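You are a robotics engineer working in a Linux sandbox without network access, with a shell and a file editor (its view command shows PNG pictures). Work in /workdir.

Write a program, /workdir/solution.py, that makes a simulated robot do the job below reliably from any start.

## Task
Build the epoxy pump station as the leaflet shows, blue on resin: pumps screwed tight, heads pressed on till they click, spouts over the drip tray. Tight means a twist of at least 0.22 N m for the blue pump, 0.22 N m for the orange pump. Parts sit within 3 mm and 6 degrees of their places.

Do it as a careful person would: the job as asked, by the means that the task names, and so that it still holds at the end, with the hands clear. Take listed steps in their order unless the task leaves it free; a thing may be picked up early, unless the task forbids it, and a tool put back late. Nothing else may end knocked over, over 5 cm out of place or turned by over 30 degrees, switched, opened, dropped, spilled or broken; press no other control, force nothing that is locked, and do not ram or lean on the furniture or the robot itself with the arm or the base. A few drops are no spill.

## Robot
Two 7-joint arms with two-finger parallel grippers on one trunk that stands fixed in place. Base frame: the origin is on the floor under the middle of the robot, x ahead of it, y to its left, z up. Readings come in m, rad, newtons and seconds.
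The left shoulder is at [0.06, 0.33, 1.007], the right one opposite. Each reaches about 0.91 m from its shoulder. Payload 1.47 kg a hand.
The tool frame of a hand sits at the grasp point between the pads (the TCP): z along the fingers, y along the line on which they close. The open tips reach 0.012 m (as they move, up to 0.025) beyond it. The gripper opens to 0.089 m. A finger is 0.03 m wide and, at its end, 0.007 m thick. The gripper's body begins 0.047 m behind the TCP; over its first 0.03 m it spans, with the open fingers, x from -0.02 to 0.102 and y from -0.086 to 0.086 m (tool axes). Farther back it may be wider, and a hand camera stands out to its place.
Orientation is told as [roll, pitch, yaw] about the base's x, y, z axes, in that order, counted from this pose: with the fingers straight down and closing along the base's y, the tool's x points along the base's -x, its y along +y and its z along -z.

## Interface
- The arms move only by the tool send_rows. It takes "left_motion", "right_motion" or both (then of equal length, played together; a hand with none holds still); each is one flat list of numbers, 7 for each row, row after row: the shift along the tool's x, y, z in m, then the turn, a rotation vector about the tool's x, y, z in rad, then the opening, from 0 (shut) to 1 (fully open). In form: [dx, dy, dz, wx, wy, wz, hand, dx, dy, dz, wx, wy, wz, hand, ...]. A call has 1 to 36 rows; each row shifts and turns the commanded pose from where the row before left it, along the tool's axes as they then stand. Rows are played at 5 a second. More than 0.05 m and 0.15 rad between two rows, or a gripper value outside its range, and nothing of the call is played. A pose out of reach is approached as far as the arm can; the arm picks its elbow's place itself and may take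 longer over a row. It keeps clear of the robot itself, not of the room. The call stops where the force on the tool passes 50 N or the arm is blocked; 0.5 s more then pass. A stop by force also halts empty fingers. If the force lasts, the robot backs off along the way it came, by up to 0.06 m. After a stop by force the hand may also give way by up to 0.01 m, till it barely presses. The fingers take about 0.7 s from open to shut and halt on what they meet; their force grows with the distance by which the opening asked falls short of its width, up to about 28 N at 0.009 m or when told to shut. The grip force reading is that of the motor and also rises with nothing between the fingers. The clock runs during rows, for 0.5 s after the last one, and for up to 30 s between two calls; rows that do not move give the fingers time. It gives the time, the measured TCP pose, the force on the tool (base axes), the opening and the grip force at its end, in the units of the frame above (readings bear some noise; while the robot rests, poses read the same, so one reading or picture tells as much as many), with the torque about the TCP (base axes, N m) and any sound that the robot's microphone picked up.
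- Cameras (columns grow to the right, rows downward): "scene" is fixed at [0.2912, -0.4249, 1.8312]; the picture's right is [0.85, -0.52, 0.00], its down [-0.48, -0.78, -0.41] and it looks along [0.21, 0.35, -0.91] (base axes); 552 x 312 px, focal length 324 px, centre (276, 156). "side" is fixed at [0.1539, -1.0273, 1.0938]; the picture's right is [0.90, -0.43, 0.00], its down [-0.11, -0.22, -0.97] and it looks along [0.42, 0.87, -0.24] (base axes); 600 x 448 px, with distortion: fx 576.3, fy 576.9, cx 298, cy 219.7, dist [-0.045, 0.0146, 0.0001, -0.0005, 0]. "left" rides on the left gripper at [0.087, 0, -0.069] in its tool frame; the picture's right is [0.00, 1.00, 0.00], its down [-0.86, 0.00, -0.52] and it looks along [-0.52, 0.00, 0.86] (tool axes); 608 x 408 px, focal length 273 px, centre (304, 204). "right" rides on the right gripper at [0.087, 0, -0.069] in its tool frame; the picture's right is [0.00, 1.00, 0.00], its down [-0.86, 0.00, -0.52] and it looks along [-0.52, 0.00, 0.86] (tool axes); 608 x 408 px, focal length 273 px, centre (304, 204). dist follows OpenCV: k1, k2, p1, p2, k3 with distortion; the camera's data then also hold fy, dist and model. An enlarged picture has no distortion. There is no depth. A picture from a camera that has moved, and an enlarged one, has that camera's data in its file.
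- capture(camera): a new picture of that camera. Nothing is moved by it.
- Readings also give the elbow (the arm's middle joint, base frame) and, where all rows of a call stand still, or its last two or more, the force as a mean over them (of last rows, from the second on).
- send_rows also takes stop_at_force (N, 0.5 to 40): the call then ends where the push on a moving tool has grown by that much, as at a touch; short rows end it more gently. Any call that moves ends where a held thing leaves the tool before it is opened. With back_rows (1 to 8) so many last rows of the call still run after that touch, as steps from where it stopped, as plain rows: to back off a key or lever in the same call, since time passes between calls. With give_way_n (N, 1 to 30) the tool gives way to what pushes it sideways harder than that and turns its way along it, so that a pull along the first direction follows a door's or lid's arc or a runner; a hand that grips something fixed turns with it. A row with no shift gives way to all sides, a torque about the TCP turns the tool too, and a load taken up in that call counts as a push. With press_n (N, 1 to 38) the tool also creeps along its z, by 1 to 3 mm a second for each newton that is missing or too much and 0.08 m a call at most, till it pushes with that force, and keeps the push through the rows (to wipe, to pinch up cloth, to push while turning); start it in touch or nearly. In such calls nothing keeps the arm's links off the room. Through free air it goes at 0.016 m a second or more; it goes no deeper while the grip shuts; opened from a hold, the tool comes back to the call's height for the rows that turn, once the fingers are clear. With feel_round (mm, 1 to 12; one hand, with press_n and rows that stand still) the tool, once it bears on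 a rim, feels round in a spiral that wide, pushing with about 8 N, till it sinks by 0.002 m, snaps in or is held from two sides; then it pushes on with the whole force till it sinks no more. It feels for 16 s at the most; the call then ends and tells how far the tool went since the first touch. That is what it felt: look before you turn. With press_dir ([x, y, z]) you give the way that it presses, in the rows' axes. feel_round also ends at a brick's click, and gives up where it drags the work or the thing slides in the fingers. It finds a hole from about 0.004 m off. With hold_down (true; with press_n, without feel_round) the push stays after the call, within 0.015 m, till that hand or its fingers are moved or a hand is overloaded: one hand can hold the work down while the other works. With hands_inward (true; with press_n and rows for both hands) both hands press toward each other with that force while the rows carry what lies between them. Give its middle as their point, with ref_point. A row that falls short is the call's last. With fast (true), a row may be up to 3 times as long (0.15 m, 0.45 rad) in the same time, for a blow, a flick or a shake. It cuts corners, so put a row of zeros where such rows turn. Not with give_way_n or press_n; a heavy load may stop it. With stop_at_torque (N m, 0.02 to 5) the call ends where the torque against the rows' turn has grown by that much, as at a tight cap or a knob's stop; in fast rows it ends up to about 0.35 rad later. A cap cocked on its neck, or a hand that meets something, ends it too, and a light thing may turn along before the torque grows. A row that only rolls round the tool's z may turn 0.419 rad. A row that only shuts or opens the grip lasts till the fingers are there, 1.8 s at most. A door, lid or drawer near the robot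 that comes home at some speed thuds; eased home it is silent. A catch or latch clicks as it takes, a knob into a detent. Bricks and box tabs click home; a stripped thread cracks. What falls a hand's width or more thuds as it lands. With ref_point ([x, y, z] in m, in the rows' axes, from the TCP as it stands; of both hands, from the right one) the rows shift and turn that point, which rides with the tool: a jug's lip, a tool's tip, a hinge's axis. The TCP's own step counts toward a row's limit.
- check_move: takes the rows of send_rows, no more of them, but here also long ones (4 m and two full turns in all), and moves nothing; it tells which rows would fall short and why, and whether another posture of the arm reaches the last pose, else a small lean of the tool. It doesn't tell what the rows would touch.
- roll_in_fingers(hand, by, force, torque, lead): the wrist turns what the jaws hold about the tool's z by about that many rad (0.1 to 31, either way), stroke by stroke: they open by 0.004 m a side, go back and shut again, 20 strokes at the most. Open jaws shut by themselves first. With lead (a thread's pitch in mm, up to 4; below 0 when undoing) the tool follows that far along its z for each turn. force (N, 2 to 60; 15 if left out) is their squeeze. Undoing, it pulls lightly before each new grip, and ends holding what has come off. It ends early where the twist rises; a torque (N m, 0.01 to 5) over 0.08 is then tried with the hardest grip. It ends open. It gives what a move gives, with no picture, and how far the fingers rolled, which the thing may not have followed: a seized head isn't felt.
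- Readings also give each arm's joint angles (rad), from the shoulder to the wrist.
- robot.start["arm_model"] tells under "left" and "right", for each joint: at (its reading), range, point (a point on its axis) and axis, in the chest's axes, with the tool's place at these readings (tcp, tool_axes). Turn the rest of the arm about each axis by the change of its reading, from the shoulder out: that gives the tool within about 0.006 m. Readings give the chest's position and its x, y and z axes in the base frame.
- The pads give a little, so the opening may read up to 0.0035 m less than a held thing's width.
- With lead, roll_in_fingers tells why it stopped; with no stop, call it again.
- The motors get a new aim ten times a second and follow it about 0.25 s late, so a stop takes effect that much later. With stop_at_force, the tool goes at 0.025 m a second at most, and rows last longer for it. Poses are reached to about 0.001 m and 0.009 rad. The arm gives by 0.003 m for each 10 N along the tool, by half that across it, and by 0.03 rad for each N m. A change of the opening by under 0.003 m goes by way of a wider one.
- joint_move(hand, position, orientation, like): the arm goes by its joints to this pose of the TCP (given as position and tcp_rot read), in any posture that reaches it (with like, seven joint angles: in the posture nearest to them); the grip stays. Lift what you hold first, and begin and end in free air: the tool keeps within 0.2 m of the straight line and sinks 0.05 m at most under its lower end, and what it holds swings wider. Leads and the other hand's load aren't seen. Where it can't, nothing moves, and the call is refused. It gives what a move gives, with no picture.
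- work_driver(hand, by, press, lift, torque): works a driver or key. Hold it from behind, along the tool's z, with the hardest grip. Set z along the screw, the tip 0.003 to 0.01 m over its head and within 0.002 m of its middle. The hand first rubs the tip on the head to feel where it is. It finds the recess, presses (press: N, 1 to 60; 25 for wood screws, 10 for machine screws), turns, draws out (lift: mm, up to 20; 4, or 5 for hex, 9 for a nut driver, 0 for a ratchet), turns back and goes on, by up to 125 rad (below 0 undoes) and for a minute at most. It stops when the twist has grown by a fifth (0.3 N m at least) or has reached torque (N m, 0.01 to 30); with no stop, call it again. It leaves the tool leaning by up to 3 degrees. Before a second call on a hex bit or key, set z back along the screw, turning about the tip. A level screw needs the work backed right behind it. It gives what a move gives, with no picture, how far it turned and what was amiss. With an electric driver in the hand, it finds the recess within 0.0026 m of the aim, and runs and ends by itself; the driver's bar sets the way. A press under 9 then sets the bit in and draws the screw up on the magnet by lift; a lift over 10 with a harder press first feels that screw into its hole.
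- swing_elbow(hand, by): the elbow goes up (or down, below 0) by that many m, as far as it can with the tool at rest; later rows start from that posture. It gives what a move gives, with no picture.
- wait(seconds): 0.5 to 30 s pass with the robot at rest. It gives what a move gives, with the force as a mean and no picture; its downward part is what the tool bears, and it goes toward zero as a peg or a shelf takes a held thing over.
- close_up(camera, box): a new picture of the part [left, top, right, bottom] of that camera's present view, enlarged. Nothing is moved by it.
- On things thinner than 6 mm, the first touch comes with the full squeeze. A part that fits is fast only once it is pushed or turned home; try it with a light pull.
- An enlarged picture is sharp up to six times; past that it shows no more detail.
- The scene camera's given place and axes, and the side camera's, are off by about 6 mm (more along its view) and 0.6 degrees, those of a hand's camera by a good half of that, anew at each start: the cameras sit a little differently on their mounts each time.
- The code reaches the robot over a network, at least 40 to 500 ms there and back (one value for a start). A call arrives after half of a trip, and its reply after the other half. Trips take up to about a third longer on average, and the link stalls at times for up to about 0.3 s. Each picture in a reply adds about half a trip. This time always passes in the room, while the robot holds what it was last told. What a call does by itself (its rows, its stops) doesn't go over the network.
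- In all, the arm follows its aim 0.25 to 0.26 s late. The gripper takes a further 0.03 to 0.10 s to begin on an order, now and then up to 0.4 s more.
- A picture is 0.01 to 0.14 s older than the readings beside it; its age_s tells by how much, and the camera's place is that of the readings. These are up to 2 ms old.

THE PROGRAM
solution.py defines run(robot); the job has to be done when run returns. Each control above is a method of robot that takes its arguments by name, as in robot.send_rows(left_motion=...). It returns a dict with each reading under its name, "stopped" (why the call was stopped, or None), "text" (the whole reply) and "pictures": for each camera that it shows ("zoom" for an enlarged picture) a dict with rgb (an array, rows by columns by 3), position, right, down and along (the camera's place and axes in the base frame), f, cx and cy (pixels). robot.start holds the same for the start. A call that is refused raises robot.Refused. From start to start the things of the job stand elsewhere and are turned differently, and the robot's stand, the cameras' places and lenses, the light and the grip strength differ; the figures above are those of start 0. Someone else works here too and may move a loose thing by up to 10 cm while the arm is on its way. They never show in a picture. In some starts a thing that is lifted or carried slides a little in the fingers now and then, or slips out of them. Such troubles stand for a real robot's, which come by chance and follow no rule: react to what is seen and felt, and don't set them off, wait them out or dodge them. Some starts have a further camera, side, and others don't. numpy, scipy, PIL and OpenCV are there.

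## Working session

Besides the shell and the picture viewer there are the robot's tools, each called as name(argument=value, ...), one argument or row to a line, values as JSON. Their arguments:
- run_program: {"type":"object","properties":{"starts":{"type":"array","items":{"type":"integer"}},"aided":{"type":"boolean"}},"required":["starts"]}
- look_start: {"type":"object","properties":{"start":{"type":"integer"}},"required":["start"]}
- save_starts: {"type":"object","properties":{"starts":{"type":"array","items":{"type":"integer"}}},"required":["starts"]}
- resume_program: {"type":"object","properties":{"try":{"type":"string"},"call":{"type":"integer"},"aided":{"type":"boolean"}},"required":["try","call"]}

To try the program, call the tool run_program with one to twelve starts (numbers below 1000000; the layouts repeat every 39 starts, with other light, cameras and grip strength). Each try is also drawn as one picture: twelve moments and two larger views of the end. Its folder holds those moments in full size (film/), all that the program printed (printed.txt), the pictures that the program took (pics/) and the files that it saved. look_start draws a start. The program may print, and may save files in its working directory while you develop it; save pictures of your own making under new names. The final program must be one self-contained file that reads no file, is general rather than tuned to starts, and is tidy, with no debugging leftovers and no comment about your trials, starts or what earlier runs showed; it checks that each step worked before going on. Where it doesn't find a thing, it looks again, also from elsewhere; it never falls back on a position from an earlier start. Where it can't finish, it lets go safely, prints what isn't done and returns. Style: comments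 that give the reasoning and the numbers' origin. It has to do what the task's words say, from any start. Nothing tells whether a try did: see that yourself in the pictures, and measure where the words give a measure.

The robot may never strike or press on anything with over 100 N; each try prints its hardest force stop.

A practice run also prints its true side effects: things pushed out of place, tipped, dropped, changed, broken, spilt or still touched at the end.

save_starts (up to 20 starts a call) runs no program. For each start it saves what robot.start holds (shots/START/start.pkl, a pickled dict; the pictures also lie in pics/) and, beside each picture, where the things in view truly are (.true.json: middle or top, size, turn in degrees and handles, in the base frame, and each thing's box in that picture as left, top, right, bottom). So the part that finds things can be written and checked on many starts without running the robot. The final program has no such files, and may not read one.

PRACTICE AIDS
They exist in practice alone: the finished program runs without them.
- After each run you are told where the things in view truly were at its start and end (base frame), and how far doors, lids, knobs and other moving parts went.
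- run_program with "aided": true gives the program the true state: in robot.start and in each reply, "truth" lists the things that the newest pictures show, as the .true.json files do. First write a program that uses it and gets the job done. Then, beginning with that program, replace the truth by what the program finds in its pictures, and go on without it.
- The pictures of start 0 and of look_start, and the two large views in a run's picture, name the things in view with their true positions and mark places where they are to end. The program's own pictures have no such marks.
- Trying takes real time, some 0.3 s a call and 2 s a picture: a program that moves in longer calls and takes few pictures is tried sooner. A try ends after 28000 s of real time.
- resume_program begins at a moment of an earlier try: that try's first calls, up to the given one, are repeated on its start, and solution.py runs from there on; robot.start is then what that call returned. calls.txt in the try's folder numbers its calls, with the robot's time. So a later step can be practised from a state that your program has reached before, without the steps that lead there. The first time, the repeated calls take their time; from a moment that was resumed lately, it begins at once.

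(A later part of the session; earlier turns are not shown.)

```bash
cd /workdir && cat src/g_cell.py
```

```text
# ---------------------------------------------------------------------------
# The bench: what is where
# ---------------------------------------------------------------------------

# How far a part may be from where it was last seen, or from where it should be.
FLAT = loose(0.006, 0.006, 0, 0, 0, 0.08)
STANDING = loose(0.006, 0.006, 0.001, 0.004, 0.004, 0.08)
MOUNTED = loose(0.002, 0.002, 0.0005, 0.004, 0.004, 0.01)
JUST_PUT = loose(0.002, 0.002, 0.002, 0.01, 0.01, 0.03)
# The share of its outline that has to show before a part is believed.
CONVINCING = {"stand": 0.45, "tray": 0.35, "bottle": 0.35, "tube": 0.35, "pump": 0.45, "head": 0.45, "big tray": 0.42}
# Degrees: the span of turns that look different from above, and the step by which they are tried.
YAW_STEPS = {"stand": (360, 6), "tray": (180, 2.5), "bottle": (90, 6), "tube": (1, 1), "pump": (1, 1),
             "head": (360, 5), "big tray": (180, 2)}
# A part may also come to lean on something.  The fit makes up for 0.15 rad or so between these tilts.
PROPPED = {"tray": (0.12, 0.24), "bottle": (0.2, 1.05, 1.3, 1.85, 2.1), "tube": (0.4, 0.7, 1.0, 1.25, 1.7),
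           "pump": (0.3, 0.6, 1.25, 2.15, 2.5), "head": both_ways(0.3, 1.25, 1.9, 2.8)}
SURVEY_HEIGHT = 1.16  # of the camera; the fingers then pass over the leaflet's top, at 1.005
# Heights of each part's foot over the stand's plate, when home.
SEAT_HEIGHTS = {"tray": 0, "bottle": 0, "tube": 0.0123, "pump": 0.1095, "head": 0.1595}
THREAD = 0.0095  # a pump first bears this far above its seat: a good three turns of 3 mm


def any_way(part, pose):
    """The freedom of a part that has moved.  The stand stays flat, and a tray's roll doesn't show in its rim."""
    if part.kind == "stand":
        return FLAT
    return loose(0.005, 0.005, 0.005, 0.004 if part.kind == "tray" else 0.08, 0.08, 0.08, axes=pose)


class Bench:
    def __init__(self, robot):
        self.robot = robot
        self.arms = [Arm(robot, "left"), Arm(robot, "right")]
        self.busy = None  # the arm that is out over the bench
        self.stand = Part("stand", "", stand_shape())
        self.tray = Part("tray", "", tray_shape())
        self.bottles = {colour: Part("bottle", colour, bottle_shape(colour)) for colour in POCKETS}
        self.tubes = {colour: Part("tube", colour, tube_shape()) for colour in POCKETS}  # alike but for their bottle
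        self.pumps = {colour: Part("pump", colour, pump_shape(colour)) for colour in POCKETS}
        self.heads = {colour: Part("head", colour, head_shape(colour)) for colour in POCKETS}
        # The plainest to see come first, so that the others aren't sought in their places.
        self.parts = [self.stand, self.tray, *self.bottles.values(), *self.tubes.values(),
                      *self.heads.values(), *self.pumps.values()]
        self.mounted = []  # the parts that are done, and ride on the stand
        self.lost = []  # the parts that are not where they were last seen
        self.sockets = []  # in which the tubes were found standing
        self.fixed = Terrain()  # all that is no part of the job
        self.floor = np.zeros(MAP_SHAPE, np.uint8)  # where a part may be set down
        self.shifts = itertools.cycle((0, 0.06, -0.06))
        self.calibrated = False

    def others(self, *without):
        return [part for part in self.parts if part.pose is not None and part not in (*without, *self.lost)]

    def terrain(self, *without):
        return Terrain(self.fixed, self.others(*without))

    def beneath(self, part):
        below = {"tube": self.bottles, "pump": self.tubes, "head": self.pumps}.get(part.kind)
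        return below[part.colour] if below else self.stand

    def seat(self, part):
        """Where the part belongs: on the axis of what is beneath it, turned as the stand is."""
        pose = self.stand.pose @ frame((*POCKETS.get(part.colour, TRAY_SEAT), PLATE_TOP + SEAT_HEIGHTS[part.kind]))
        below = self.beneath(part)
        if below in self.mounted:
            pose[:2, 3] = apply(below.pose, [UP * below.corners[:, 2].max()])[0, :2]
        return pose

    def place(self, part, pose):
        for rider in self.mounted if part is self.stand else ():
            rider.pose = pose @ np.linalg.inv(part.pose) @ rider.pose
        part.pose = pose

    # ----- moving -----

    def park(self, arm):
        """Up above all things, then by the joints, which also undoes any odd posture."""
        pose = arm.rest_pose()
        if arm.pose[2, 3] < 1.06 and arm is self.busy:  # not as it was found: its last joint may be near either end stop
            self.travel(arm, pose, np.inf)
        if arm.pose[2, 3] < 1.06:
            arm.move(shifted(arm.pose, UP * (1.07 - arm.pose[2, 3])))
        try:
            arm.reply = self.robot.joint_move(hand=arm.side, position=pose[:3, 3].tolist(),
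                                              orientation=[0.0, 0.0, float(wrap(tool_angles(pose)[0] - np.pi))],
                                              like=[-0.7, -0.4, 0, 2.0, 0, 1.5, 0])
        except self.robot.Refused:
            self.travel(arm, pose, 0.05)

    def use(self, arm):
        """Only one arm is over the bench at a time."""
        if self.busy not in (None, arm):
            self.park(self.busy)
        self.busy = arm

    def travel(self, arm, goal, within=0.012):
        """Parts are carried slowly and low, so that one that slips has not far to fall."""
        points = hand_skin(round(arm.gap, 3))
        if arm.held:
            points = np.vstack([points, apply(arm.hold, skin(arm.held.pieces, 0.006))])
        margin, step = (0.016, 0.02) if arm.held else (0.03, 0.04)
        # A lost part may be anywhere around its last place; the finished station is 0.2 m high.
        unknown = [Part("", "", [rod(0.22, 0, 0.2, None)], frame((*part.pose[:2, 3], BENCH))) for part in self.lost]
        terrain = Terrain(self.terrain(arm.held), unknown)
        stopped = arm.play(route(arm, goal, points, terrain, margin, step), still=1)
        if stopped:
            raise Trouble(f"the {arm.side} arm was stopped on its way: {stopped}")
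        if arm.misses(goal, within, 12 * within):
            raise Trouble(f"the {arm.side} arm fell short")

    # ----- looking -----

    def use_for_looking(self, arm):
        self.use(arm)
        if arm.opening < FULL_GAP:
            arm.set_fingers(FULL_GAP)

    def arm_for(self, point):
        return self.busy if point[1] * self.busy.sign > -0.1 else self.arms[int(point[1] < 0)]

    def station(self, arm, x, y):
        """Three views, not in one line, so that edges of any direction tell their height."""
        self.use_for_looking(arm)
        views = []
        for dx, dy in ((-0.03, 0.06), (0.03, 0), (-0.03, -0.06)):
            self.travel(arm, arm.camera_pose([x + dx, y + dy * arm.sign, SURVEY_HEIGHT], 0, 0.42 if x < 0.55 else 0.6), 0.06)
            views.append(arm.look())
        return views

    def survey(self):
        """Six stations that cover the bench, each time from a little elsewhere."""
        shift = next(self.shifts)
        left, right = self.arms
        places = ((left, 0.46, 0.4), (left, 0.65, 0.36), (left, 0.46, 0),
                  (right, 0.46, -0.4), (right, 0.65, -0.36), (right, 0.63, 0))
        return [self.station(arm, x + shift / 3, y + shift) for arm, x, y in places]

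    def viewpoint(self, arm, target, heading, pixel, height):
        """A pose, about at that heading from the arm's own bearing, that shows the target near that pixel."""
        ray = np.r_[(np.array(pixel) - (arm.lens["cx"], arm.lens["cy"])) / arm.lens["f"], 1]
        poses, costs = [], []
        for turn, lean, back in itertools.product((0, *both_ways(0.3, 0.6)), np.arange(0, 0.8, 0.15), (0, 0.05, 0.1, 0.16, 0.24)):
            pose = arm.camera_pose((0, 0, height), arm.bearing(target) + heading + turn, lean) @ arm.camera
            way = pose[:3, :3] @ ray
            pose[:2, 3] = target[:2] + way[:2] * (pose[2, 3] - target[2]) / min(way[2], -0.4)
            poses.append(shifted(pose, back * unit((arm.shoulder - target) * [1, 1, 0])) @ np.linalg.inv(arm.camera))
            costs.append(abs(turn) + abs(lean - 0.35) + 6 * back)
        poses = np.array(poses)
        u, v = arm.pixels(poses, target[None])[:, 0].T
        usable = (arm.slack(poses) > 0.005) & (poses[:, 1, 3] * arm.sign > -0.3) & (abs(u - 304) < 250) & (abs(v - 140) < 100)
        usable[usable] = self.terrain().headroom(poses[usable], hand_skin(FULL_GAP), [0.03])[0] > 0.02
        return poses[np.argmin(np.where(usable, costs, np.inf))] if usable.any() else None

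    def close_views(self, arm, points, height=1.1):
        """Enlarged pictures of the points, with the hand turned both ways and from both sides."""
        self.use_for_looking(arm)
        views = []
        for heading, pixel in ((-1.7, (304, 170)), (0, (130, 130)), (0, (480, 130)), (1.7, (304, 170))):
            pose = self.viewpoint(arm, (points.min(0) + points.max(0)) / 2, heading, pixel, height)
            if pose is not None:
                self.travel(arm, pose, 0.06)
                views.append(arm.look(points))
        return views

    def calibrate(self, views):
        """Find how each camera sits on its mount: only the right seat makes all views of the stand agree."""
        (_, self.stand.pose), = Overhead(views).matches(self.stand, frame(UP * BENCH), np.radians(np.arange(0, 360, 6)), 1)
        for arm in self.arms[::-1]:
            own = [view for view in views if view.arm is arm] + self.close_views(arm, self.stand.placed)
            for reach in (0.014, 0.006, 0.003):
                self.stand.pose, shown = fit(self.stand, own, [], FLAT, reach, arm=arm)
            if shown < CONVINCING["stand"]:
                self.stand.pose, arm.mount = None, np.zeros(6)
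                raise Trouble("the stand does not show clearly")
        self.calibrated = True

    def confirm(self, part, views, freedom, reach=0.006):
        """Measure a part where it is expected."""
        pose, shown = measure(part, views, self.others(part), freedom, reach)
        if shown < CONVINCING[part.kind]:
            raise Missing(part, "is not where it was")
        self.place(part, pose)

    # ----- finding -----

    def candidates(self, part, others, overhead, rest, count=5):
        """Places where the part may be, resting like that, as (merit, pose)."""
        span, step = (360, 5) if tilt_of(rest) > 0.1 else YAW_STEPS[part.kind]
        taken = Terrain(parts=others).heights
        found = []
        for score, pose in overhead.matches(part, rest, np.radians(np.arange(0, span, step)), count):
            # Things may lie on the stand's plate or in the drip tray, but not inside each other.
            if score > (0.2 if part.kind == "stand" else 0.28) and taken[map_cells(pose[:3, 3])] < pose[2, 3] + 0.025:
                pose, shown = self.test(part, others, overhead.views, pose)
                found += [(score + shown, pose)] * (shown > 0.8 * CONVINCING[part.kind])
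        return found

    def test(self, part, others, views, guess):
        """Fit the part near a guess, in the six nearest views that hold the place."""
        nearest = sorted(views, key=lambda view: np.linalg.norm(view.given[:2, 3] - guess[:2, 3]))
        views = [view for view in nearest if view.inside(view.project(guess[None, :3, 3]))[0]][:6]
        upright = loose(0.004, 0.004, 0.002, 0.01, 0.01, 0.06) if tilt_of(guess) < 0.1 else any_way(part, guess)
        return fit(part, views, others, FLAT if part.kind in ("stand", "big tray") else upright, 0.005, guess)

    def label_colour(self, pose, views):
        """Which colour the bands show on a bottle in this pose."""
        bands = apply(pose, [side[:3, :3] @ (0.026, y, 0.084) for side in quarter_turns() for y in np.arange(-0.018, 0.02, 0.003)])
        warmth = 0
        for view in views:
            pixels = view.project(bands)
            facing = np.sum((bands - apply(pose, [UP * 0.084])) * unit(view.given[:3, 3] - bands), -1) > 0.012
            columns, rows = pixels[facing & view.inside(pixels)].round().astype(int).T
            warmth += np.clip(view.warmth[rows, columns], -0.2, 0.2).sum()
        return "orange" if warmth > 0 else "blue"

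    def with_riders(self):
        """The stand and all that is on it, as one thing."""
        back = np.linalg.inv(self.stand.pose)
        return replace(self.stand, pieces=[Piece(apply(back @ part.pose, piece.corners), piece.colour)
                                           for part in (self.stand, *self.mounted) for piece in part.pieces])

    def find(self, part, overhead):
        """Find the part in these views: where it was, standing elsewhere, fallen or leaning.  True if it is found."""
        sought, others = (self.with_riders(), self.others(part, *self.mounted)) if part is self.stand else (part, self.others(part))

        def ranked(found):
            return [pose for _, pose in sorted(found, key=lambda entry: -entry[0])
                    if part.kind != "bottle" or self.label_colour(pose, overhead.views) == part.colour]

        if part.pose is not None and part not in self.lost:
            pose, shown = self.test(sought, others, overhead.views, part.pose)
            if shown > CONVINCING[part.kind] + 0.1:
                self.place(part, pose)
                return True
            self.lost.append(part)
        found = self.candidates(sought, others, overhead, shifted(on_bench(part), UP * 0.002 * (part is not self.stand)))
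        if part not in self.lost and ranked(found):
            part.pose = ranked(found)[0]
            return True
        if part is not self.stand:
            found += self.candidates(part, others, overhead, shifted(on_bench(part), UP * 0.01), 3)  # on the stand's plate
            for rest, rise in itertools.product(rests(part, 1) + rests(part, 2), (0.002, 0.01)):
                found += self.candidates(part, others, overhead, shifted(rest, UP * rise), 3)
            for height in (0, THREAD):  # it may have dropped onto its seat
                pose, shown = self.test(part, others, overhead.views, shifted(self.seat(part), UP * height))
                found += [(0.5 + shown, pose)] * (shown > CONVINCING[part.kind])
        if self.examine(part, sought, others, ranked(found)):
            return True
        found = []
        for tilt in PROPPED.get(part.kind, ()):
            found += self.candidates(part, others, overhead, shifted(on_bench(part, tilt), UP * 0.003), 3)
        return self.examine(part, sought, others, ranked(found))

    def examine(self, part, sought, others, poses):
        """From afar, the ways in which a part may lie look much alike; close views tell them apart."""
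        for _ in range(3):
            if not poses:
                break
            middles = np.array([replace(sought, pose=pose).middle for pose in poses])
            near = np.linalg.norm(middles - middles[0], axis=1) < 0.06
            rivals, poses = list(itertools.compress(poses, near)), list(itertools.compress(poses, ~near))
            points = np.vstack([apply(pose, sought.corners) for pose in rivals])
            views = self.close_views(self.arm_for(middles[0]), points, max(1.06, points[:, 2].max() + 0.2))
            pose, shown = best_fit(fit(sought, views, others, any_way(part, pose), 0.006, pose) for pose in rivals)
            if shown > CONVINCING[part.kind]:
                self.place(part, pose)
                self.lost = [other for other in self.lost if other is not part]
                return True
        return False

    def map_clutter(self, stations, overhead):
        """Everything that is not a part of the job goes into the fixed terrain."""
        known, big_tray = [], Part("big tray", "", big_tray_shape())
        for _, pose in sorted(self.candidates(big_tray, [], overhead, frame(UP * BENCH), 8), key=lambda entry: -entry[0]):
            if len(known) < 2 and all(np.linalg.norm(pose[:2, 3] - tray.pose[:2, 3]) > 0.18 for tray in known):
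                known.append(replace(big_tray, pose=pose))
        # Between things that stand on the bench there is surely bench.
        footprints = np.vstack([thing.placed for thing in known + self.others()])
        cv2.fillConvexPoly(self.floor, cv2.convexHull(np.c_[map_cells(footprints)[::-1]].astype(np.int32)), 1)
        self.sockets += [Part("socket", "", [rod(0.01, 0, 0.042, None)], frame((*tube.pose[:2, 3], BENCH)))
                         for tube in self.others() if tube.kind == "tube" and not tube.fallen and tube.pose[2, 3] < BENCH + 0.008]
        points = relief_points(stations)
        leaflet = leaflet_pose(points)
        if leaflet is not None:
            known.append(Part("leaflet", "", leaflet_shape(), leaflet))
        self.fixed = Terrain(parts=known + self.sockets)
        explained = Terrain(self.fixed, self.others()).around(0.014)[map_cells(points)] > BENCH
        # The few points above all clutter (0.12 m high) and off the leaflet are false matches.
        points = points[~explained & (points[:, 2] > BENCH + 0.012) & (points[:, 2] < BENCH + 0.15)]
        clutter = np.full(MAP_SHAPE, BENCH, np.float32)
        np.maximum.at(clutter, map_cells(points), points[:, 2] + 0.002)
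        # Only edges were measured; closing the gaps between them fills in plain tops.
        clutter = cv2.morphologyEx(cv2.dilate(clutter, disc(0.002)), cv2.MORPH_CLOSE, disc(0.012))
        self.fixed.heights = np.maximum(self.fixed.heights, clutter)

    def take_stock(self):
        """Look over the whole bench, and find every part that is not yet mounted."""
        for arm in self.arms:
            self.park(arm)
        stations = self.survey()
        views = list(itertools.chain(*stations))
        if not self.calibrated:
            self.calibrate(views)
        overhead = Overhead(views)
        for part in self.parts:
            if part not in self.mounted:
                self.find(part, overhead)
        self.map_clutter(stations, overhead)

    def search(self, part):
        """Look for a lost part around its last place."""
        last = part.pose[:2, 3]
        views = self.station(self.arm_for(last), *np.clip(last + (0.03, 0), (0.47, -0.5), (0.65, 0.5)))
        if not self.find(part, Overhead(views, np.clip([last - 0.25, last + 0.25], *WORK_AREA))):
            raise Trouble(f"the {part} was not found near its last place")
```

```bash
cd /workdir && cat src/h_hands.py src/i_job.py
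```

```text
# ---------------------------------------------------------------------------
# Taking a part and bringing it somewhere
# ---------------------------------------------------------------------------

DETOUR = 3.0  # the cost of one more carry, which is one more chance to lose a part


@dataclass
class Plan:
    cost: float
    part: Part = None
    arm: Arm = None
    grip: Grip = None
    grasp: np.ndarray = None  # the tool's pose in the part's frame
    start: np.ndarray = None  # the likeness of the part's pose to which the grasp applies
    goal: np.ndarray = None

    def __lt__(self, other):
        return self.cost < other.cost


class Hands(Bench):
    def __init__(self, robot):
        super().__init__(robot)
        self.carry = None  # the plan last begun
        self.shunned = []  # tool poses with which a carry went wrong

    def puttings(self, arm, part, grip, goal, poses, terrain):
        """For each grasp and way of arrival, the cost of putting the part on the goal."""
        ends, costs = arrivals(part, goal)
        rise = 0.03
        if not replace(part, pose=goal).fallen:
            ends, rise = shifted(ends, UP * grip.drop), rise + HANDLING[part.kind].entry - grip.drop
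        return costs + rate(arm, ends[None] @ poses[:, None], (grip.release, grip.width), terrain, rise)

    def plans(self, part, goals, terrain):
        """For each goal, the best way to bring the part there in one grasp."""
        grips = HANDLING[part.kind].grips
        starts, takings = likenesses(part, part.pose), []
        for arm, grip in itertools.product(self.arms, grips[1:] if part.fallen else grips[:1]):
            poses, costs = grasps(grip, tuple(part.pieces))
            tools = starts[None] @ poses[:, None]
            costs = costs[:, None] + rate(arm, tools, (grip.opening, grip.width), terrain, 0.07)
            for side, tool in self.shunned:
                costs += 2 * (side == arm.side) * (np.abs(tools - tool)[..., :3, :] < (0.1, 0.1, 0.1, 0.02)).all((-1, -2))
            usable = np.isfinite(costs.min(1))
            if usable.any():
                takings.append((arm, grip, poses[usable], costs[usable].min(1), starts[costs[usable].argmin(1)]))
        for goal in goals:
            best = Plan(np.inf)
            for arm, grip, poses, costs, chosen in takings:
                totals = costs + self.puttings(arm, part, grip, goal, poses, terrain).min(1)
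                k = np.argmin(totals)
                best = min(best, Plan(totals[k], part, arm, grip, poses[k], chosen[k], goal))
            yield best

    def free_spots(self, part, fallen, count, shun=()):
        """Poses for setting the part down for a moment; first those that are near, roomy and in both arms' reach."""
        terrain, spots = self.terrain(part), []
        for rest in rests(part, fallen):
            rest = shifted(rest, -replace(part, pose=rest).middle * [1, 1, 0])
            radius = np.linalg.norm(apply(rest, part.corners)[:, :2], axis=1).max() + 0.012
            level = terrain.around(radius) - cv2.erode(terrain.heights, disc(radius)) < 0.001
            cells = np.argwhere(level & (terrain.heights < BENCH + 0.006) & (cv2.erode(self.floor, disc(0.02)) > 0))
            places = np.c_[MAP_CORNER + CELL * cells, terrain.heights[tuple(cells.T)] - BENCH]
            costs = np.max([np.linalg.norm((places - arm.shoulder)[:, :2], axis=1) for arm in self.arms], axis=0)
            costs += 2 * terrain.around(radius + 0.04)[tuple(cells.T)] + np.linalg.norm((places - part.middle)[:, :2], axis=1) / 2
            for place in shun:
                costs[np.linalg.norm((places - place)[:, :2], axis=1) < radius + 0.12] = np.inf
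            for rank in range(count):
                if np.isfinite(costs).any():
                    place = places[np.argmin(costs)]
                    costs[np.linalg.norm(places - place, axis=1) < 0.07] = np.inf
                    span = 2 * np.pi / (1 if fallen else HANDLING[part.kind].symmetry)
                    spots += [(rank, frame(place, UP * yaw) @ rest) for yaw in np.arange(0, span, np.pi / 4)]
        return [pose for _, pose in sorted(spots, key=lambda entry: entry[0])]

    def plan(self, part, goals, last_resort=False):
        """The next carry: the part to one of the goals, or to where it can be taken better, or a neighbour aside."""
        terrain = self.terrain(part)
        best = min(self.plans(part, goals, terrain), default=Plan(np.inf))
        fair = 2 * DETOUR + 8 * bool(part.fallen)  # standing a part up always takes a leaning hand
        if best.cost < fair:
            return best
        for other in self.others(part, self.stand, *self.mounted, *self.tubes.values()):
            if min(np.linalg.norm((other.middle - place)[:2]) for place in (part.middle, *(goal[:3, 3] for goal in goals[:1]))) < 0.17:
                freed = min(self.plans(part, goals, self.terrain(part, other)), default=Plan(np.inf))
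                if freed.cost + DETOUR < best.cost:
                    spots = self.free_spots(other, other.fallen, 6, [part.middle, self.stand.middle])
                    aside = min(self.plans(other, spots, self.terrain(other)), default=Plan(np.inf))
                    best = min(best, replace(aside, cost=aside.cost / 2 + DETOUR + freed.cost))
        spots = self.free_spots(part, part.fallen, 8) if part.fallen or part.kind != "tube" else []
        for tried, plan in enumerate(self.plans(part, spots, terrain)):
            if best.cost < fair + tried / 4:
                break
            if plan.cost + DETOUR < best.cost:
                onward = min(self.plans(replace(part, pose=plan.goal), goals[:24], terrain), default=Plan(np.inf))
                best = min(best, replace(plan, cost=plan.cost + DETOUR + onward.cost))
        if np.isfinite(best.cost):
            return best
        if last_resort or not part.fallen:
            raise Trouble(f"no hand can bring the {part} to its place")
        return self.plan(part, self.free_spots(part, part.fallen, 4, [part.middle]), True)  # into the open, at least

    def reach(self, plan):
        """Bring the fingers round the part, measuring it anew on the way.  False if it has moved meanwhile."""
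        if self.carry and tilt_of(self.carry.start) > 0.5:  # standing a part up can leave the wrist wound round
            self.park(self.carry.arm)
        arm, part, grip, self.carry = plan.arm, plan.part, plan.grip, plan
        self.use(arm)
        arm.set_fingers(grip.opening)
        part.pose, tool, views = plan.start, plan.start @ plan.grasp, []
        over = part.placed[:, 2].max() + 0.008 - apply(tool, hand_shape(grip.opening)[0].corners)[:, 2].min()
        self.travel(arm, shifted(tool, UP * max(0.07, over + 0.025)))
        for _ in range(2):
            views.append(arm.look(part.placed))
            self.confirm(part, views, STANDING if tilt_of(plan.start) < 0.03 else any_way(part, plan.start), 0.008)
            if np.linalg.norm(part.pose[:3, 3] - plan.start[:3, 3]) > 0.008:
                return False
            # The tool shifts and turns along with the part, but keeps its tilt.
            change, pads = part.pose @ np.linalg.inv(plan.start), apply(tool, [UP * tip_reach(grip.width)])
            grasp = frame(apply(change, pads)[0], UP * yaw_of(change)) @ shifted(tool, -pads[0])
            arm.settle(shifted(grasp, UP * over))
        if arm.feel_down(grasp, gently=0) and arm.pose[2, 3] > grasp[2, 3] + 0.003:
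            arm.move(shifted(grasp, UP * (over + 0.02)))
            raise Missing(part, "or something beside it is in the way of the fingers")
        arm.settle(grasp)
        return True

    def shut(self, arm, part):
        grip = self.carry.grip
        arm.set_fingers(0)
        if abs(arm.gap - grip.width) > 0.003:
            self.let_go(arm, part)
            raise Missing(part, "was not gripped as planned")
        arm.held, arm.held_gap, arm.hold = part, arm.gap, np.linalg.inv(arm.pose) @ part.pose
        arm.hold[1, 3] -= apply(arm.hold @ grip.axis, [UP * (grip.tips[0] + 0.01)])[0, 1]  # the fingers centre it

    def check_hold(self, arm, view=None):
        """Measure the part in the fingers; False if it isn't seen there.

        It can slide along the pads, swing between them and, if round, roll.
        """
        part, closing = arm.held, arm.pose[:3, 1]
        views, others = [view or arm.look(part.placed)], self.others(part)
        lever = part.pose[:3, 3] - apply(arm.pose, [UP * (tip_reach(arm.gap) - 0.008)])[0]
        freedom = np.c_[loose(0.002, 0.0006, 0.002, 0.004, 0, 0.004, axes=arm.pose),
                        loose(0, 0, 0, 0, 0, 0.05 * (part.kind == "head"), axes=part.pose),
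                        0.04 * np.r_[np.cross(closing, lever), closing]]
        pose, shown = measure(part, views, others, freedom, 0.004)
        depth = tip_reach(arm.gap) - apply(arm.hold, part.corners)[:, 2].min()  # a longer slide would have lost it
        for x, z in ((0.004, 0.004), (-0.004, -0.004), *((0, z) for z in np.arange(0.009, min(depth, 0.05) - 0.004, 0.007))):
            if shown < 0.55:
                guess = shifted(part.pose, arm.pose[:3, :3] @ (x, 0, z))
                other, more = fit(part, views, others, 2 * freedom, 0.006, guess)
                if more > shown + 0.15:
                    pose, shown = other, more
        if shown > 0.3:
            part.pose, arm.hold = pose, np.linalg.inv(arm.pose) @ pose
        return shown > 0.2

    def let_go(self, arm, part):
        """Open the fingers, draw them back along themselves, and rise clear of the part."""
        arm.held = None
        arm.set_fingers(self.carry.grip.release)
        back = arm.pose @ frame(-UP * 0.02)
        tips = apply(back, hand_shape(self.carry.grip.release)[0].corners)[:, 2].min()
        above = shifted(back, UP * max(part.placed[:, 2].max() + 0.025 - tips, 0.005))
        arm.play(arm.line(arm.pose, back, 0.01) + arm.line(back, above, 0.015), still=1)

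    def arrival(self, arm, goal):
        """The best pose in which to put the held part on the goal."""
        part = arm.held
        costs, = self.puttings(arm, part, self.carry.grip, goal, np.linalg.inv(arm.hold)[None], self.terrain(part))
        if not np.isfinite(costs.min()):
            raise Trouble(f"the {part} can't be brought there as it is held")
        return arrivals(part, goal)[0][np.argmin(costs)]

    def set_down(self, arm, pose, margin=0.005):
        part = arm.held
        self.travel(arm, shifted(pose @ np.linalg.inv(arm.hold), UP * (HANDLING[part.kind].lift + margin)))
        self.check_hold(arm)
        arm.feel_down(shifted(pose @ np.linalg.inv(arm.hold), -UP * 0.003), 3, 0.012)
        self.let_go(arm, part)

    def fetch(self, part, goal):
        """Get the part into a hand that can bring it to the goal.  A fallen part is first stood up on the bench."""
        for _ in range(8):
            plan = self.plan(part, self.free_spots(part, part.fallen - 1, 8) if part.fallen and part.kind != "tube" else [goal])
            if self.reach(plan):
                arm = plan.arm
                plan.start = plan.part.pose
                self.shut(arm, plan.part)
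                arm.move(shifted(arm.pose, UP * HANDLING[plan.part.kind].lift), 0.01)
                self.check_hold(arm)
                if plan.goal is goal:
                    return arm
                self.set_down(arm, self.arrival(arm, plan.goal))
                plan.part.pose = plan.goal
        raise Trouble(f"the {part} did not get into a suitable grasp")


# ---------------------------------------------------------------------------
# The job, in the leaflet's order
# ---------------------------------------------------------------------------

TIGHT = 0.35  # N m: five times the reading's noise of 0.025 above the 0.22 asked for
CATCH = 0.005  # a head slides down its stem to this far above its seat, where it takes 10 N to click it on
PRESS, GIVE = 20, 0.012  # twice that force, and more than the arm and the pads give way under it
ANGLE = np.pi / 32  # a stroke on a pump's collar is planned in such steps


def about(pose, axis, angle):
    """The pose swung clockwise, seen from above, round an upright line."""
    return frame(axis, -UP * angle) @ shifted(pose, -axis)


class Job(Hands):
    def off_seat(self, part):
        """How far the part is from its seat: sideways and upward in m, and turned in rad."""
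        seat = self.seat(part)
        turn = tilt_of(part.pose)
        if HANDLING[part.kind].symmetry < 24:
            turn = min(np.linalg.norm(turn_of(np.linalg.inv(pose) @ part.pose)) for pose in likenesses(part, seat))
        return np.linalg.norm(part.pose[:2, 3] - seat[:2, 3]), part.pose[2, 3] - seat[2, 3], turn

    def seated(self, part, above=0.0):
        """Within the 3 mm and 6 degrees asked for, less what the measuring may be off."""
        aside, up, turn = self.off_seat(part)
        return aside < 0.0027 and -0.003 < up < above + 0.0025 and turn < 0.08

    def insert(self, arm):
        """Bring the held part over its seat, line the two up by sight, and lower it until it bears."""
        part, below, snaps = arm.held, self.beneath(arm.held), arm.snaps
        bears = THREAD if part.kind == "pump" else self.carry.grip.drop
        entry = HANDLING[part.kind].entry + THREAD * (part.kind == "pump")
        turn = np.linalg.inv(self.seat(part)) @ self.arrival(arm, self.seat(part))

        def tool(height):
            return shifted(self.seat(part) @ turn @ np.linalg.inv(arm.hold), UP * height)

        def left():
            return arm.pose[2, 3] - tool(bears)[2, 3]

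        self.travel(arm, tool(entry + 0.03))
        for _ in range(3):
            for height in (entry + 0.012, entry + 0.004):
                top = below.placed[below.placed[:, 2] > below.placed[:, 2].max() - 0.045]
                view = arm.look(np.vstack([top, part.placed]))
                if not self.check_hold(arm, view):
                    raise Trouble(f"the {part} does not show where it was held")
                self.confirm(below, [view], FLAT if below is self.stand else MOUNTED)
                arm.settle(tool(height))
            for feel in (False, True, True):
                if feel:  # the play is under 1 mm in places, which is less than the arm's scatter
                    arm.push_down([], 10, still=2, feel_round=4)
                if left() > 0:
                    arm.feel_down(tool(bears - 0.003), 8, 0.012)
                if part.kind == "head" and left() < CATCH + 0.004 and arm.snaps == snaps:
                    arm.feel_down(tool(-GIVE), PRESS, 0.03)
                # The tray's seat is too shallow to be felt; where it lies is seen afterwards.
                if left() < 0.003 or arm.snaps > snaps or part.kind == "tray":
                    return
            arm.move(tool(entry + 0.02), 0.01)
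        raise Trouble(f"the {part} does not go in")

    def put(self, part):
        """Carry the part to its seat and see where it ends up."""
        arm = self.fetch(part, self.seat(part))
        self.insert(arm)
        self.let_go(arm, part)
        part.pose = shifted(self.seat(part), UP * THREAD * (part.kind == "pump"))
        self.review(part)

    def review(self, part):
        self.confirm(part, [self.busy.look(part.placed)], JUST_PUT)

    def head_plan(self, head):
        plan, = self.plans(head, [self.seat(head)], self.terrain(head))
        if not np.isfinite(plan.cost):
            raise Trouble(f"no hand gets at the {head}")
        return plan

    def aim(self, head):
        """A head swivels freely on its stem, so the spout can be brought over the tray afterwards."""
        if abs(wrap(yaw_of(head.pose) - yaw_of(self.seat(head)))) > 0.04:
            plan = self.head_plan(head)
            if not self.reach(plan):
                raise Missing(head, "has moved")
            arm, seat = plan.arm, self.seat(head)
            off = wrap(yaw_of(head.pose) - yaw_of(seat))
            arm.set_fingers(0)
            arm.play([about(arm.pose, seat[:3, 3], angle) for angle in np.linspace(0, off, int(abs(off) / 0.06) + 2)[1:]], still=1)
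            self.let_go(arm, head)
            head.pose = about(head.pose, seat[:3, 3], off)

    def press(self, head):
        """Press on the middle of the head with the shut fingertips.  That takes it past its catch and sets it level."""
        plan = self.head_plan(head)
        arm, tool = plan.arm, plan.start @ plan.grasp
        tips = apply(tool, np.vstack([finger.corners for finger in hand_shape(0)[:2]]))
        lowest = tips[tips[:, 2] < tips[:, 2].min() + 0.001].mean(0)
        touch = shifted(tool, self.seat(head)[:3, 3] + UP * HEAD_TOP - lowest)
        self.use(arm)
        self.travel(arm, shifted(touch, UP * 0.02))
        arm.set_fingers(0)
        arm.feel_down(shifted(touch, -UP * GIVE), PRESS, 0.02)
        arm.move(shifted(touch, UP * 0.015), 0.01)
        arm.set_fingers(plan.grip.opening)
        head.pose = frame(self.seat(head)[:3, 3], UP * yaw_of(head.pose))

    def stroke_plan(self, pump):
        """The grasp from which the longest and easiest clockwise stroke is open, and that stroke's angle."""
        grip = HANDLING["pump"].grips[0]
        poses, costs = grasps(grip, tuple(pump.pieces))
        starts = np.array([frame(self.seat(pump)[:3, 3], -UP * ANGLE * k) for k in range(64)])
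        choices = []
        for arm in self.arms:
            ratings = rate(arm, starts[None] @ poses[:, None], (grip.opening, grip.width), self.terrain(pump), 0.02)
            ahead = np.array([np.roll(ratings, -k, 1) for k in range(33)])  # half a turn at most
            free = np.cumprod(np.isfinite(ahead), 0)
            steps = free.sum(0) - 1
            # Each new grip costs as much as 40 steps in a fair posture.
            totals = costs[:, None] + (np.where(free, ahead, 0).sum(0) + 40) / np.maximum(steps, 1e-6) + (arm is not self.busy) / 2
            k, first = np.unravel_index(np.argmin(totals), totals.shape)
            start = frame(pump.pose[:3, 3], -UP * ANGLE * first)
            choices.append((Plan(totals[k, first], pump, arm, grip, poses[k], start), ANGLE * steps[k, first]))
        plan, stroke = min(choices, key=lambda choice: choice[0].cost)
        if stroke < 0.3:
            raise Trouble(f"no hand has room to turn the {pump}")
        return plan, stroke

    def screw(self, pump):
        """Turn the pump down its thread, stroke by stroke and pressing lightly, until it is tight."""
        plan, stroke = self.stroke_plan(pump)
        arm, heading = plan.arm, tool_angles(plan.start @ plan.grasp)[0]

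        def turned():
            return (heading - tool_angles(arm.pose)[0] + 0.5) % (2 * np.pi) - 0.5

        if not self.reach(plan):
            raise Missing(pump, "has moved")
        for _ in range(int(32 / stroke) + 4):  # the thread is 20 rad long, and it takes up to a turn to catch
            axis = pump.pose[:3, 3]
            self.shut(arm, pump)
            arm.held = None  # it can't fall from here
            # The stop comes 0.25 s late, so the last 2 mm are turned slowly.
            step = 0.06 if self.off_seat(pump)[1] < 0.0025 else 0.13
            poses = [about(arm.pose, axis, angle) for angle in np.arange(stroke, 0, -step)[::-1]]
            if arm.push_down(poses, 4, stop_at_torque=0.15) and self.tighten(arm, axis, stroke - turned()):
                self.let_go(arm, pump)
                return
            pump.pose = shifted(pump.pose, -UP * min(0.003 * turned() / (2 * np.pi), max(self.off_seat(pump)[1], 0)))
            arm.set_fingers(plan.grip.opening)
            arm.play([about(arm.pose, axis, -angle) for angle in np.arange(turned(), 0, -0.13)[::-1]], still=1)
            pose, shown = fit(pump, [arm.look(pump.placed)], self.others(pump), loose(0.001, 0.001, 0.001, 0, 0, 0))
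            if shown > CONVINCING["pump"]:
                pump.pose = pose
            arm.settle(shifted(plan.start, pump.pose[:3, 3] - plan.start[:3, 3]) @ plan.grasp)
        self.let_go(arm, pump)
        raise Trouble(f"the {pump} does not get tight")

    def tighten(self, arm, axis, room):
        """Small steps, each with a reading at rest.  True once the twist has been reached.

        The pump keeps the highest twist that it was given.  The reading dips whenever the pads slide over a
        facet of the collar, until they catch the next edge; a facet takes 0.4 rad.
        """
        highest = 0
        for step in range(min(int(room / 0.04), 25)):
            arm.play([about(arm.pose, axis, 0.04)], still=2)
            twist = arm.reading("wrist_torque") + np.cross(arm.pose[:3, 3] - axis, arm.reading("wrist_force"))
            highest = max(highest, twist[2])
            if highest > TIGHT:
                return True
            if step > 3 and highest < 0.1:
                break
        return False

    def mount(self, part):
        for _ in range(5):
            if part.pose is None or part in self.lost:
                raise Trouble(f"the {part} was not found")
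            aside, up, _ = self.off_seat(part)
            if part.kind == "head" and aside < 0.004 and -0.005 < up < 2 * CATCH:
                self.aim(part)
                self.press(part)
                self.review(part)
                if self.seated(part):
                    return
            elif part.kind == "pump" and self.seated(part, THREAD):
                self.screw(part)
                part.pose = self.seat(part)
                self.review(part)
                if self.seated(part):
                    return
                raise Trouble(f"the {part} has jammed above its seat")
            elif self.seated(part):
                return
            else:
                self.put(part)
        raise Trouble(f"the {part} does not stay in its place")

    def put_back(self):
        """Whatever is still in a hand goes back to where it came from.  It may hang lower than is known."""
        arm = self.busy
        if arm and arm.held:
            arm.move(shifted(arm.pose, UP * 0.04), 0.01)
            self.set_down(arm, self.carry.start, 0.04)

    def attempt(self, part):
        """Mount the part.  After any trouble, look again and start the step anew.  True if it is done."""
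        unsure = not self.calibrated
        for _ in range(8):
            try:
                self.put_back()
                for lost in [] if unsure else self.lost[::-1]:
                    self.search(lost)
                if unsure:
                    self.take_stock()
                    unsure = False
                self.mount(part)
                self.mounted.append(part)
                return True
            except Missing as trouble:
                print(f"Looking again: {trouble}.")
                missing = self.stand if trouble.part in self.mounted else trouble.part
                self.lost += [missing] * (missing not in self.lost)
            except (Trouble, self.robot.Refused) as trouble:
                print(f"Taking stock again: {trouble}.")
                unsure = True
            if self.carry:
                self.shunned.append((self.carry.arm.side, self.carry.start @ self.carry.grasp))
        return False

    def steps(self):
        return [self.tray, *self.bottles.values(), *self.tubes.values(), *self.pumps.values(), *self.heads.values()]

    def inspect(self):
        """Look at the finished station from several sides.  The loose parts that are out of place count as undone."""
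        views = self.close_views(self.arm_for(self.stand.middle), self.with_riders().placed, 1.14)
        for part in (self.stand, *self.pumps.values(), self.tray, *self.heads.values()):
            pose, shown = measure(part, views, self.others(part), FLAT if part is self.stand else JUST_PUT)
            self.place(part, pose)
            if part.kind in ("tray", "head") and (shown < 0.7 * CONVINCING[part.kind] or not self.seated(part)):
                self.mounted.remove(part)

    def undone(self):
        return [part for part in self.steps() if part not in self.mounted]

    def build(self):
        try:
            for _ in range(3):
                if not self.undone() or not all(self.attempt(part) for part in self.undone()):
                    break
                self.inspect()
        except (Trouble, self.robot.Refused) as trouble:
            print(f"The last look failed: {trouble}.")
        try:
            self.put_back()
            self.park(self.busy)
        except (Trouble, self.robot.Refused) as trouble:
            print(f"While clearing the hands: {trouble}.")
        print(f"Not done: {', '.join(map(str, self.undone()))}." if self.undone() else "The pump station is built.")


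def run(robot):
    Job(robot).build()
```

```bash
cd /workdir && ls pics | head -50; ls runs; ls runs/024 | head; cat src/x_debug.py | head -140; cat lg.sh ev.sh
```

```text
020_start5
021_start12
021_start42
021_start5
021_start7
022_start39
022_start40
022_start41
022_start42
022_start43
022_start44
022_start45
022_start46
022_start47
022_start48
022_start49
022_start50
023_start0
023_start2
023_start3
023_start9
024_start39
024_start44
024_start48
024_start49
024_start51
024_start52
024_start53
024_start54
024_start55
024_start56
024_start57
024_start58
025_start78
025_start79
025_start80
025_start81
025_start82
025_start83
025_start84
025_start85
025_start86
025_start88
026_start84
026_start87
026_start89
026_start90
026_start91
026_start92
026_start93
026_start94
026_start95
026_start96


# ======================= development only =======================
import pickle, time, traceback, os
np.set_printoptions(precision=1, suppress=True, linewidth=200)
_real_run = run
_S = dict(truth={}, n=0, t=0.0, calls=0, job=None)
def _log(*a):
    print(f"[{_S['t']:6.1f} c{_S['calls']}]", *a)
class _Spy:
    def __init__(s, robot):
        s._r = robot; s.start = robot.start; s.Refused = robot.Refused; s._keep(robot.start)
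    def _keep(s, r):
        if r.get('truth'):
            _S['last'] = r['truth']
            for t in r['truth']:
                if 'centre' in t and t['name'] != 'dip tube':
                    old = _S['truth'].get(t['name']); job = _S['job']
                    if old and job and np.linalg.norm(np.array(old['centre']) - t['centre']) > 0.004 and t['name'].endswith(('pump', 'head', 'bottle', 'drip tray', 'stand')) and not (job.carry and _name(job.carry.part) == t['name'] and _S.get('grasped') is job.carry):
                        _log('!!! MOVED', t['name'], old['centre'], '->', t['centre'], 'tilt', t.get('tilt'), 'last seen at', old['t'])
                    t['t'] = _S['t']; _S['truth'][t['name']] = t
        if 'time' in r: _S['t'] = r['time']
    def __getattr__(s, name):
        f = getattr(s._r, name)
        def g(**k):
            try: r = f(**k)
            except s.Refused as e:
                _log('REFUSED', name, e); raise
            _S['calls'] += 1; s._keep(r)
            heard = [l for l in r.get('text', '').splitlines() if 'heard' in l]
            if r.get('stopped') or heard: _log('   ', name, {a: b for a, b in k.items() if 'motion' not in a and a != 'press_dir'}, 'stopped:', str(r.get('stopped'))[:90], heard)
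            return r
        return g
def _name(part):
    return {'stand': 'pump stand', 'tray': 'steel drip tray', 'tube': 'dip tube', 'pump': f'{part.colour} pump', 'head': f'{part.colour} pump head',
            'bottle': ('resin' if part.colour == 'blue' else 'hardener') + ' dispenser bottle'}.get(part.kind)
def _true(part):
    name = _name(part)
    if part.pose is None: return None
    if part.kind == 'tube':
        c = [t for t in _S.get('last', []) if t['name'] == name]
        return min(c, key=lambda t: np.linalg.norm(t['centre'] - part.middle)) if c else None
    return _S['truth'].get(name)
def _err(part):
    t = _true(part)
    if t is None: return f'at {part.pose[:3, 3] * 1000} tilt {np.degrees(tilt_of(part.pose)):.1f}' if part.pose is not None else 'NONE'
    c = part.corners; mid = apply(part.pose, [(c.min(0) + c.max(0)) / 2])[0]
    sym = {'tray': 180, 'bottle': 90, 'head': 360, 'stand': 360}.get(part.kind)
    dy = (np.degrees(yaw_of(part.pose)) - t['yaw'] + sym / 2) % sym - sym / 2 if sym else 0
    return f"err {(mid - t['centre']) * 1000} yaw {dy:.1f} tilt {np.degrees(tilt_of(part.pose)):.1f}/{t.get('tilt')}"
def _draw(view, part, pose, others, tag):
    im = np.ascontiguousarray(view.rgb).copy()
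    pts = view.outline(part, pose, others)[0]
    for u in view.project(apply(pose, pts)) if len(pts) else ():
        cv2.circle(im, tuple(np.round(u * 16).astype(int)), 10, (0, 255, 0), -1, cv2.LINE_AA, 4)
    _S['n'] += 1
    cv2.imwrite(f"f{_S['n']:03d}_{tag}_{part.colour}{part.kind}.jpg", im[..., ::-1])
    return _S['n']
_fit = fit
def fit(part, views, others, freedom, reach=0.004, guess=None, arm=None):
    pose, shown = _fit(part, views, others, freedom, reach, guess, arm)
    _S['fit'] = views, pose, shown
    return pose, shown
_measure = measure
def measure(part, views, *a, **k):
    pose, shown = _measure(part, views, *a, **k)
    _S['fit'] = views, pose, shown
    return pose, shown
def _wrap(cls, name, before=None, after=None):
    f = getattr(cls, name)
    def g(self, *a, **k):
        state = before(self, *a, **k) if before else None
        try: r = f(self, *a, **k)
        except Exception as e:
            if after: after(self, e, state, *a, **k)
            raise
        if after: after(self, r, state, *a, **k)
        return r
    setattr(cls, name, g)
def _confirmed(self, r, state, part, views, *a, **k):
    v, pose, shown = _S['fit']
    n = _draw(views[-1], part, pose, self.others(part), 'confirm')
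    _log(f'  confirm {part} f{n} shown {shown:.2f} moved {(pose[:3, 3] - state[:3, 3]) * 1000}', _err(part), r if isinstance(r, Exception) else '')
_wrap(Bench, 'confirm', lambda s, part, *a, **k: part.pose, _confirmed)
def _held(self, r, state, arm, *a, **k):
    if isinstance(r, Exception) or not arm.held: return _log('  hold', r)
    part = arm.held; v = _S['fit'][0]; shown = _fit(part, v, self.others(part), loose(1e-5, 0, 0, 0, 0, 0), 0.001)[1]
    n = _draw(v[-1], part, part.pose, self.others(part), 'hold')
    _log(f'  hold {part} f{n} shown {shown:.2f} moved {(part.pose[:3, 3] - state[:3, 3]) * 1000} gap {arm.gap:.4f}', _err(part))
_wrap(Hands, 'check_hold', lambda s, arm, *a, **k: arm.held.pose, _held)
def _planned(self, r, t0, part, goals, *a):
    if isinstance(r, Exception): return _log('PLAN', part, r)
    tool = r.start @ r.grasp
    _log('PLAN', r.part, 'fallen', r.part.fallen, 'cost %.1f' % r.cost, r.arm.side, 'w', r.grip.width, 'tool', tool[:3, 3] * 1000, 'angles', np.degrees(wrap(tool_angles(tool))), 'slack %.3f' % r.arm.slack(tool), 'goal', r.goal[:3, 3] * 1000, '%.0f' % np.degrees(tilt_of(r.goal)), 'cpu %.1f' % (time.process_time() - t0))
_wrap(Hands, 'plan', lambda *a: time.process_time(), _planned)
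def _dump(self, name):
    pickle.dump(dict(poses=[p.pose for p in self.parts], fixed=self.fixed.heights.astype(np.float32), floor=self.floor, mounts=[a.mount for a in self.arms], whites=[a.white for a in self.arms],
                     mounted=[self.parts.index(p) for p in self.mounted]), open(name, 'wb'))
def _stock(self, r, state):
    _log('STOCK', r, [a.mount * 1000 for a in self.arms])
    for p in self.parts: _log('   ', p, _err(p))
    _dump(self, 'stock.pkl')
_wrap(Bench, 'take_stock', None, _stock)
_wrap(Bench, 'search', lambda s, part, *a, **k: _log('SEARCH', part), lambda s, r, st, part, *a, **k: _log('  found', part, r, _err(part)))
def _travelled(self, r, state, arm, goal, *a, **k):
    e = np.linalg.inv(goal) @ arm.pose
    if isinstance(r, Exception) or np.linalg.norm(e[:3, 3]) > 0.006 or arm.reading('elbow')[2] < 1.05:
        _log('  travel', arm.side, r, 'err', e[:3, 3] * 1000, turn_of(e) * 1000, 'elbow', arm.reading('elbow') * 1000, 'q', arm.reading('joint angles'), 'slack %.3f' % arm.slack(goal))
_wrap(Bench, 'travel', None, _travelled)
_wrap(Job, 'press', None, lambda s, r, st, part: _log('  pressed', part, r))
_wrap(Job, 'aim', lambda s, part: _S['calls'], lambda s, r, st, part: _S['calls'] > st and _log('  aimed', part, r))
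def _settled(self, r, state, goal, *a, **k):
    e = np.linalg.inv(goal) @ self.pose
    if np.linalg.norm(e[:3, 3]) > 0.0015 or np.linalg.norm(turn_of(e)) > 0.015:
        _log('  settle', _S['calls'] - state, 'err', e[:3, 3] * 1000, turn_of(e) * 1000)
_wrap(Arm, 'settle', lambda *a, **k: _S['calls'], _settled)
_wrap(Job, 'insert', None, lambda s, r, st, arm, *a, **k: _log('  insert', r, 'force', arm.reading('wrist_force')))

_wrap(Job, 'stroke_plan', None, lambda s, r, st, *a: _log('  stroke', r if isinstance(r, Exception) else (r[0].arm.side, round(r[0].cost, 1), np.degrees(tool_angles(r[0].start @ r[0].grasp)), r[1])))
_wrap(Job, 'tighten', lambda *a: _S['calls'], lambda s, r, st, arm, axis, room: _log('  tighten', r, 'steps', _S['calls'] - st, 'room %.2f' % room, arm.reading('wrist_torque') * 100, arm.reading('wrist_force')))
_wrap(Job, 'seated', None, lambda s, r, st, part, *a: s.off_seat(part)[0] < 0.02 and _log('  seated', part, r, np.array(s.off_seat(part)) * 1000))
_wrap(Bench, 'examine', None, lambda s, r, st, part, sought, others, poses: _log('  examine', part, r, len(poses), [(p[:3, 3] * 1000, round(np.degrees(tilt_of(p)))) for p in poses[:4]], 'shown %.2f' % _S['fit'][2], _err(part)))
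_wrap(Job, 'mount', lambda s, part: _log('MOUNT', part), lambda s, r, st, part: (_log('  mounted', part, r, _err(part)), _dump(s, f'state{len(s.mounted)}.pkl')))
_wrap(Hands, 'shut', lambda s, *a: _S.update(grasped=s.carry))
_wrap(Job, 'build', lambda s: _S.update(job=s))
def run(robot):
    t0 = time.time()
    try: _real_run(_Spy(robot))
    except Exception: _log('CRASH', traceback.format_exc())
    _log('END real %.0f cpu %.0f' % (time.time() - t0, time.process_time()))
    print(' ' * 2600)
#!/bin/sh
# lg.sh run start from-pattern nlines
grep -v -E 'MOVED (spinner|bearing)|^ *$' runs/$1_start$2/printed.txt | grep -m1 -A${4:-20} -E "$3" | cut -c1-${5:-190}
#!/bin/sh
# ev.sh run start [n] [width]: the events of a run, from the last injection on
f=runs/$1_start$2/printed.txt
grep -E 'INJECT|again|Not done|built|CRASH|failed|While|MOVED|examine|PLAN|Error|REFUSED' $f | sed -E 's/array\(//g; s/ +/ /g; s/angles.*slack/slack/; s/\), ([0-9]+)\), \(.*\)\] shown/ \1 shown/; s/ cpu.*//' > tmp/ev.txt
n=$(grep -n INJECT tmp/ev.txt | tail -n 1 | cut -d: -f1); tail -n +${n:-1} tmp/ev.txt | head -n ${3:-30} | cut -c1-${4:-170}ls: cannot access 'runs/024': No such file or directory
```

View /workdir/start0/pics/000_scene.png

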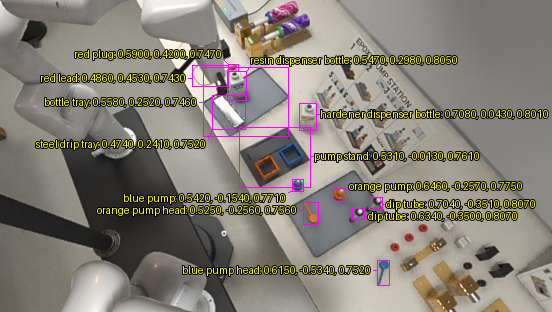

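```bash
cd /workdir && ls tmp | head -100; ls data | head; ls runs/001*/ runs/002*/ | head -40
```

```text
a.png
b.png
c1.log
c2.log
case_bottle1.pkl
case_bottle15.pkl
case_bottle21.pkl
case_bottle4.pkl
case_head13.pkl
col.py
d.py
drop.py
e1.py
e2.py
e3.py
e4.py
ev.txt
fit_bottle.png
fit_head.png
fit_pump.png
fit_stand.png
fit_tray.png
fit_tube.png
m.png
m1.png
m2.png
mc.py
mc1.txt
mc2.txt
mc_bottle.png
mc_head.png
mc_pump.png
mc_tube.png
mem.py
o1
o2
sp.py
t1.py
t2.py
t3.py
t4.py
v.py
x_collect.py
0.pkl
1.pkl
10.pkl
11.pkl
12.pkl
13.pkl
14.pkl
15.pkl
16.pkl
17.pklls: cannot access 'runs/001*/': No such file or directory
ls: cannot access 'runs/002*/': No such file or directory
```

```bash
cd /workdir && ls runs/024_start39 | head -20; ls runs/024_start39/pics | head -30; ls runs/024_start39/film; ls shots | head -50; ls start0/pics
```

```text
calls.txt
f001_confirm_tray.jpg
f002_confirm_tray.jpg
f003_hold_tray.jpg
f004_hold_tray.jpg
f005_confirm_stand.jpg
f006_hold_tray.jpg
f007_confirm_stand.jpg
f008_confirm_tray.jpg
f009_confirm_bluebottle.jpg
f010_confirm_bluebottle.jpg
f011_hold_bluebottle.jpg
f012_hold_bluebottle.jpg
f013_confirm_stand.jpg
f014_hold_bluebottle.jpg
f015_confirm_stand.jpg
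f016_confirm_bluebottle.jpg
f017_confirm_orangebottle.jpg
f018_confirm_orangebottle.jpg
f019_hold_orangebottle.jpg
000_left.json
000_left.png
000_right.json
000_right.png
000_scene.json
000_scene.png
000_side.json
000_side.png
009_left.json
009_left.png
012_left.json
012_left.png
014_left.json
014_left.png
018_left.json
018_left.png
020_left.json
020_left.png
022_left.json
022_left.png
026_left.json
026_left.png
028_left.json
028_left.png
031_left.json
031_left.png
034_left.json
034_left.png
037_left.json
037_left.png
00_0s.png
01_45s.png
02_79s.png
03_129s.png
04_198s.png
05_337s.png
06_466s.png
07_675s.png
08_791s.png
09_977s.png
10_1142s.png
11_1373s.png
0
1
10
11
12
13
14
15
16
17
18
19
2
3
4
5
6
7
8
9
000_left.json
000_left.png
000_right.json
000_right.png
000_scene.json
000_scene.png
000_side.json
000_side.png
```

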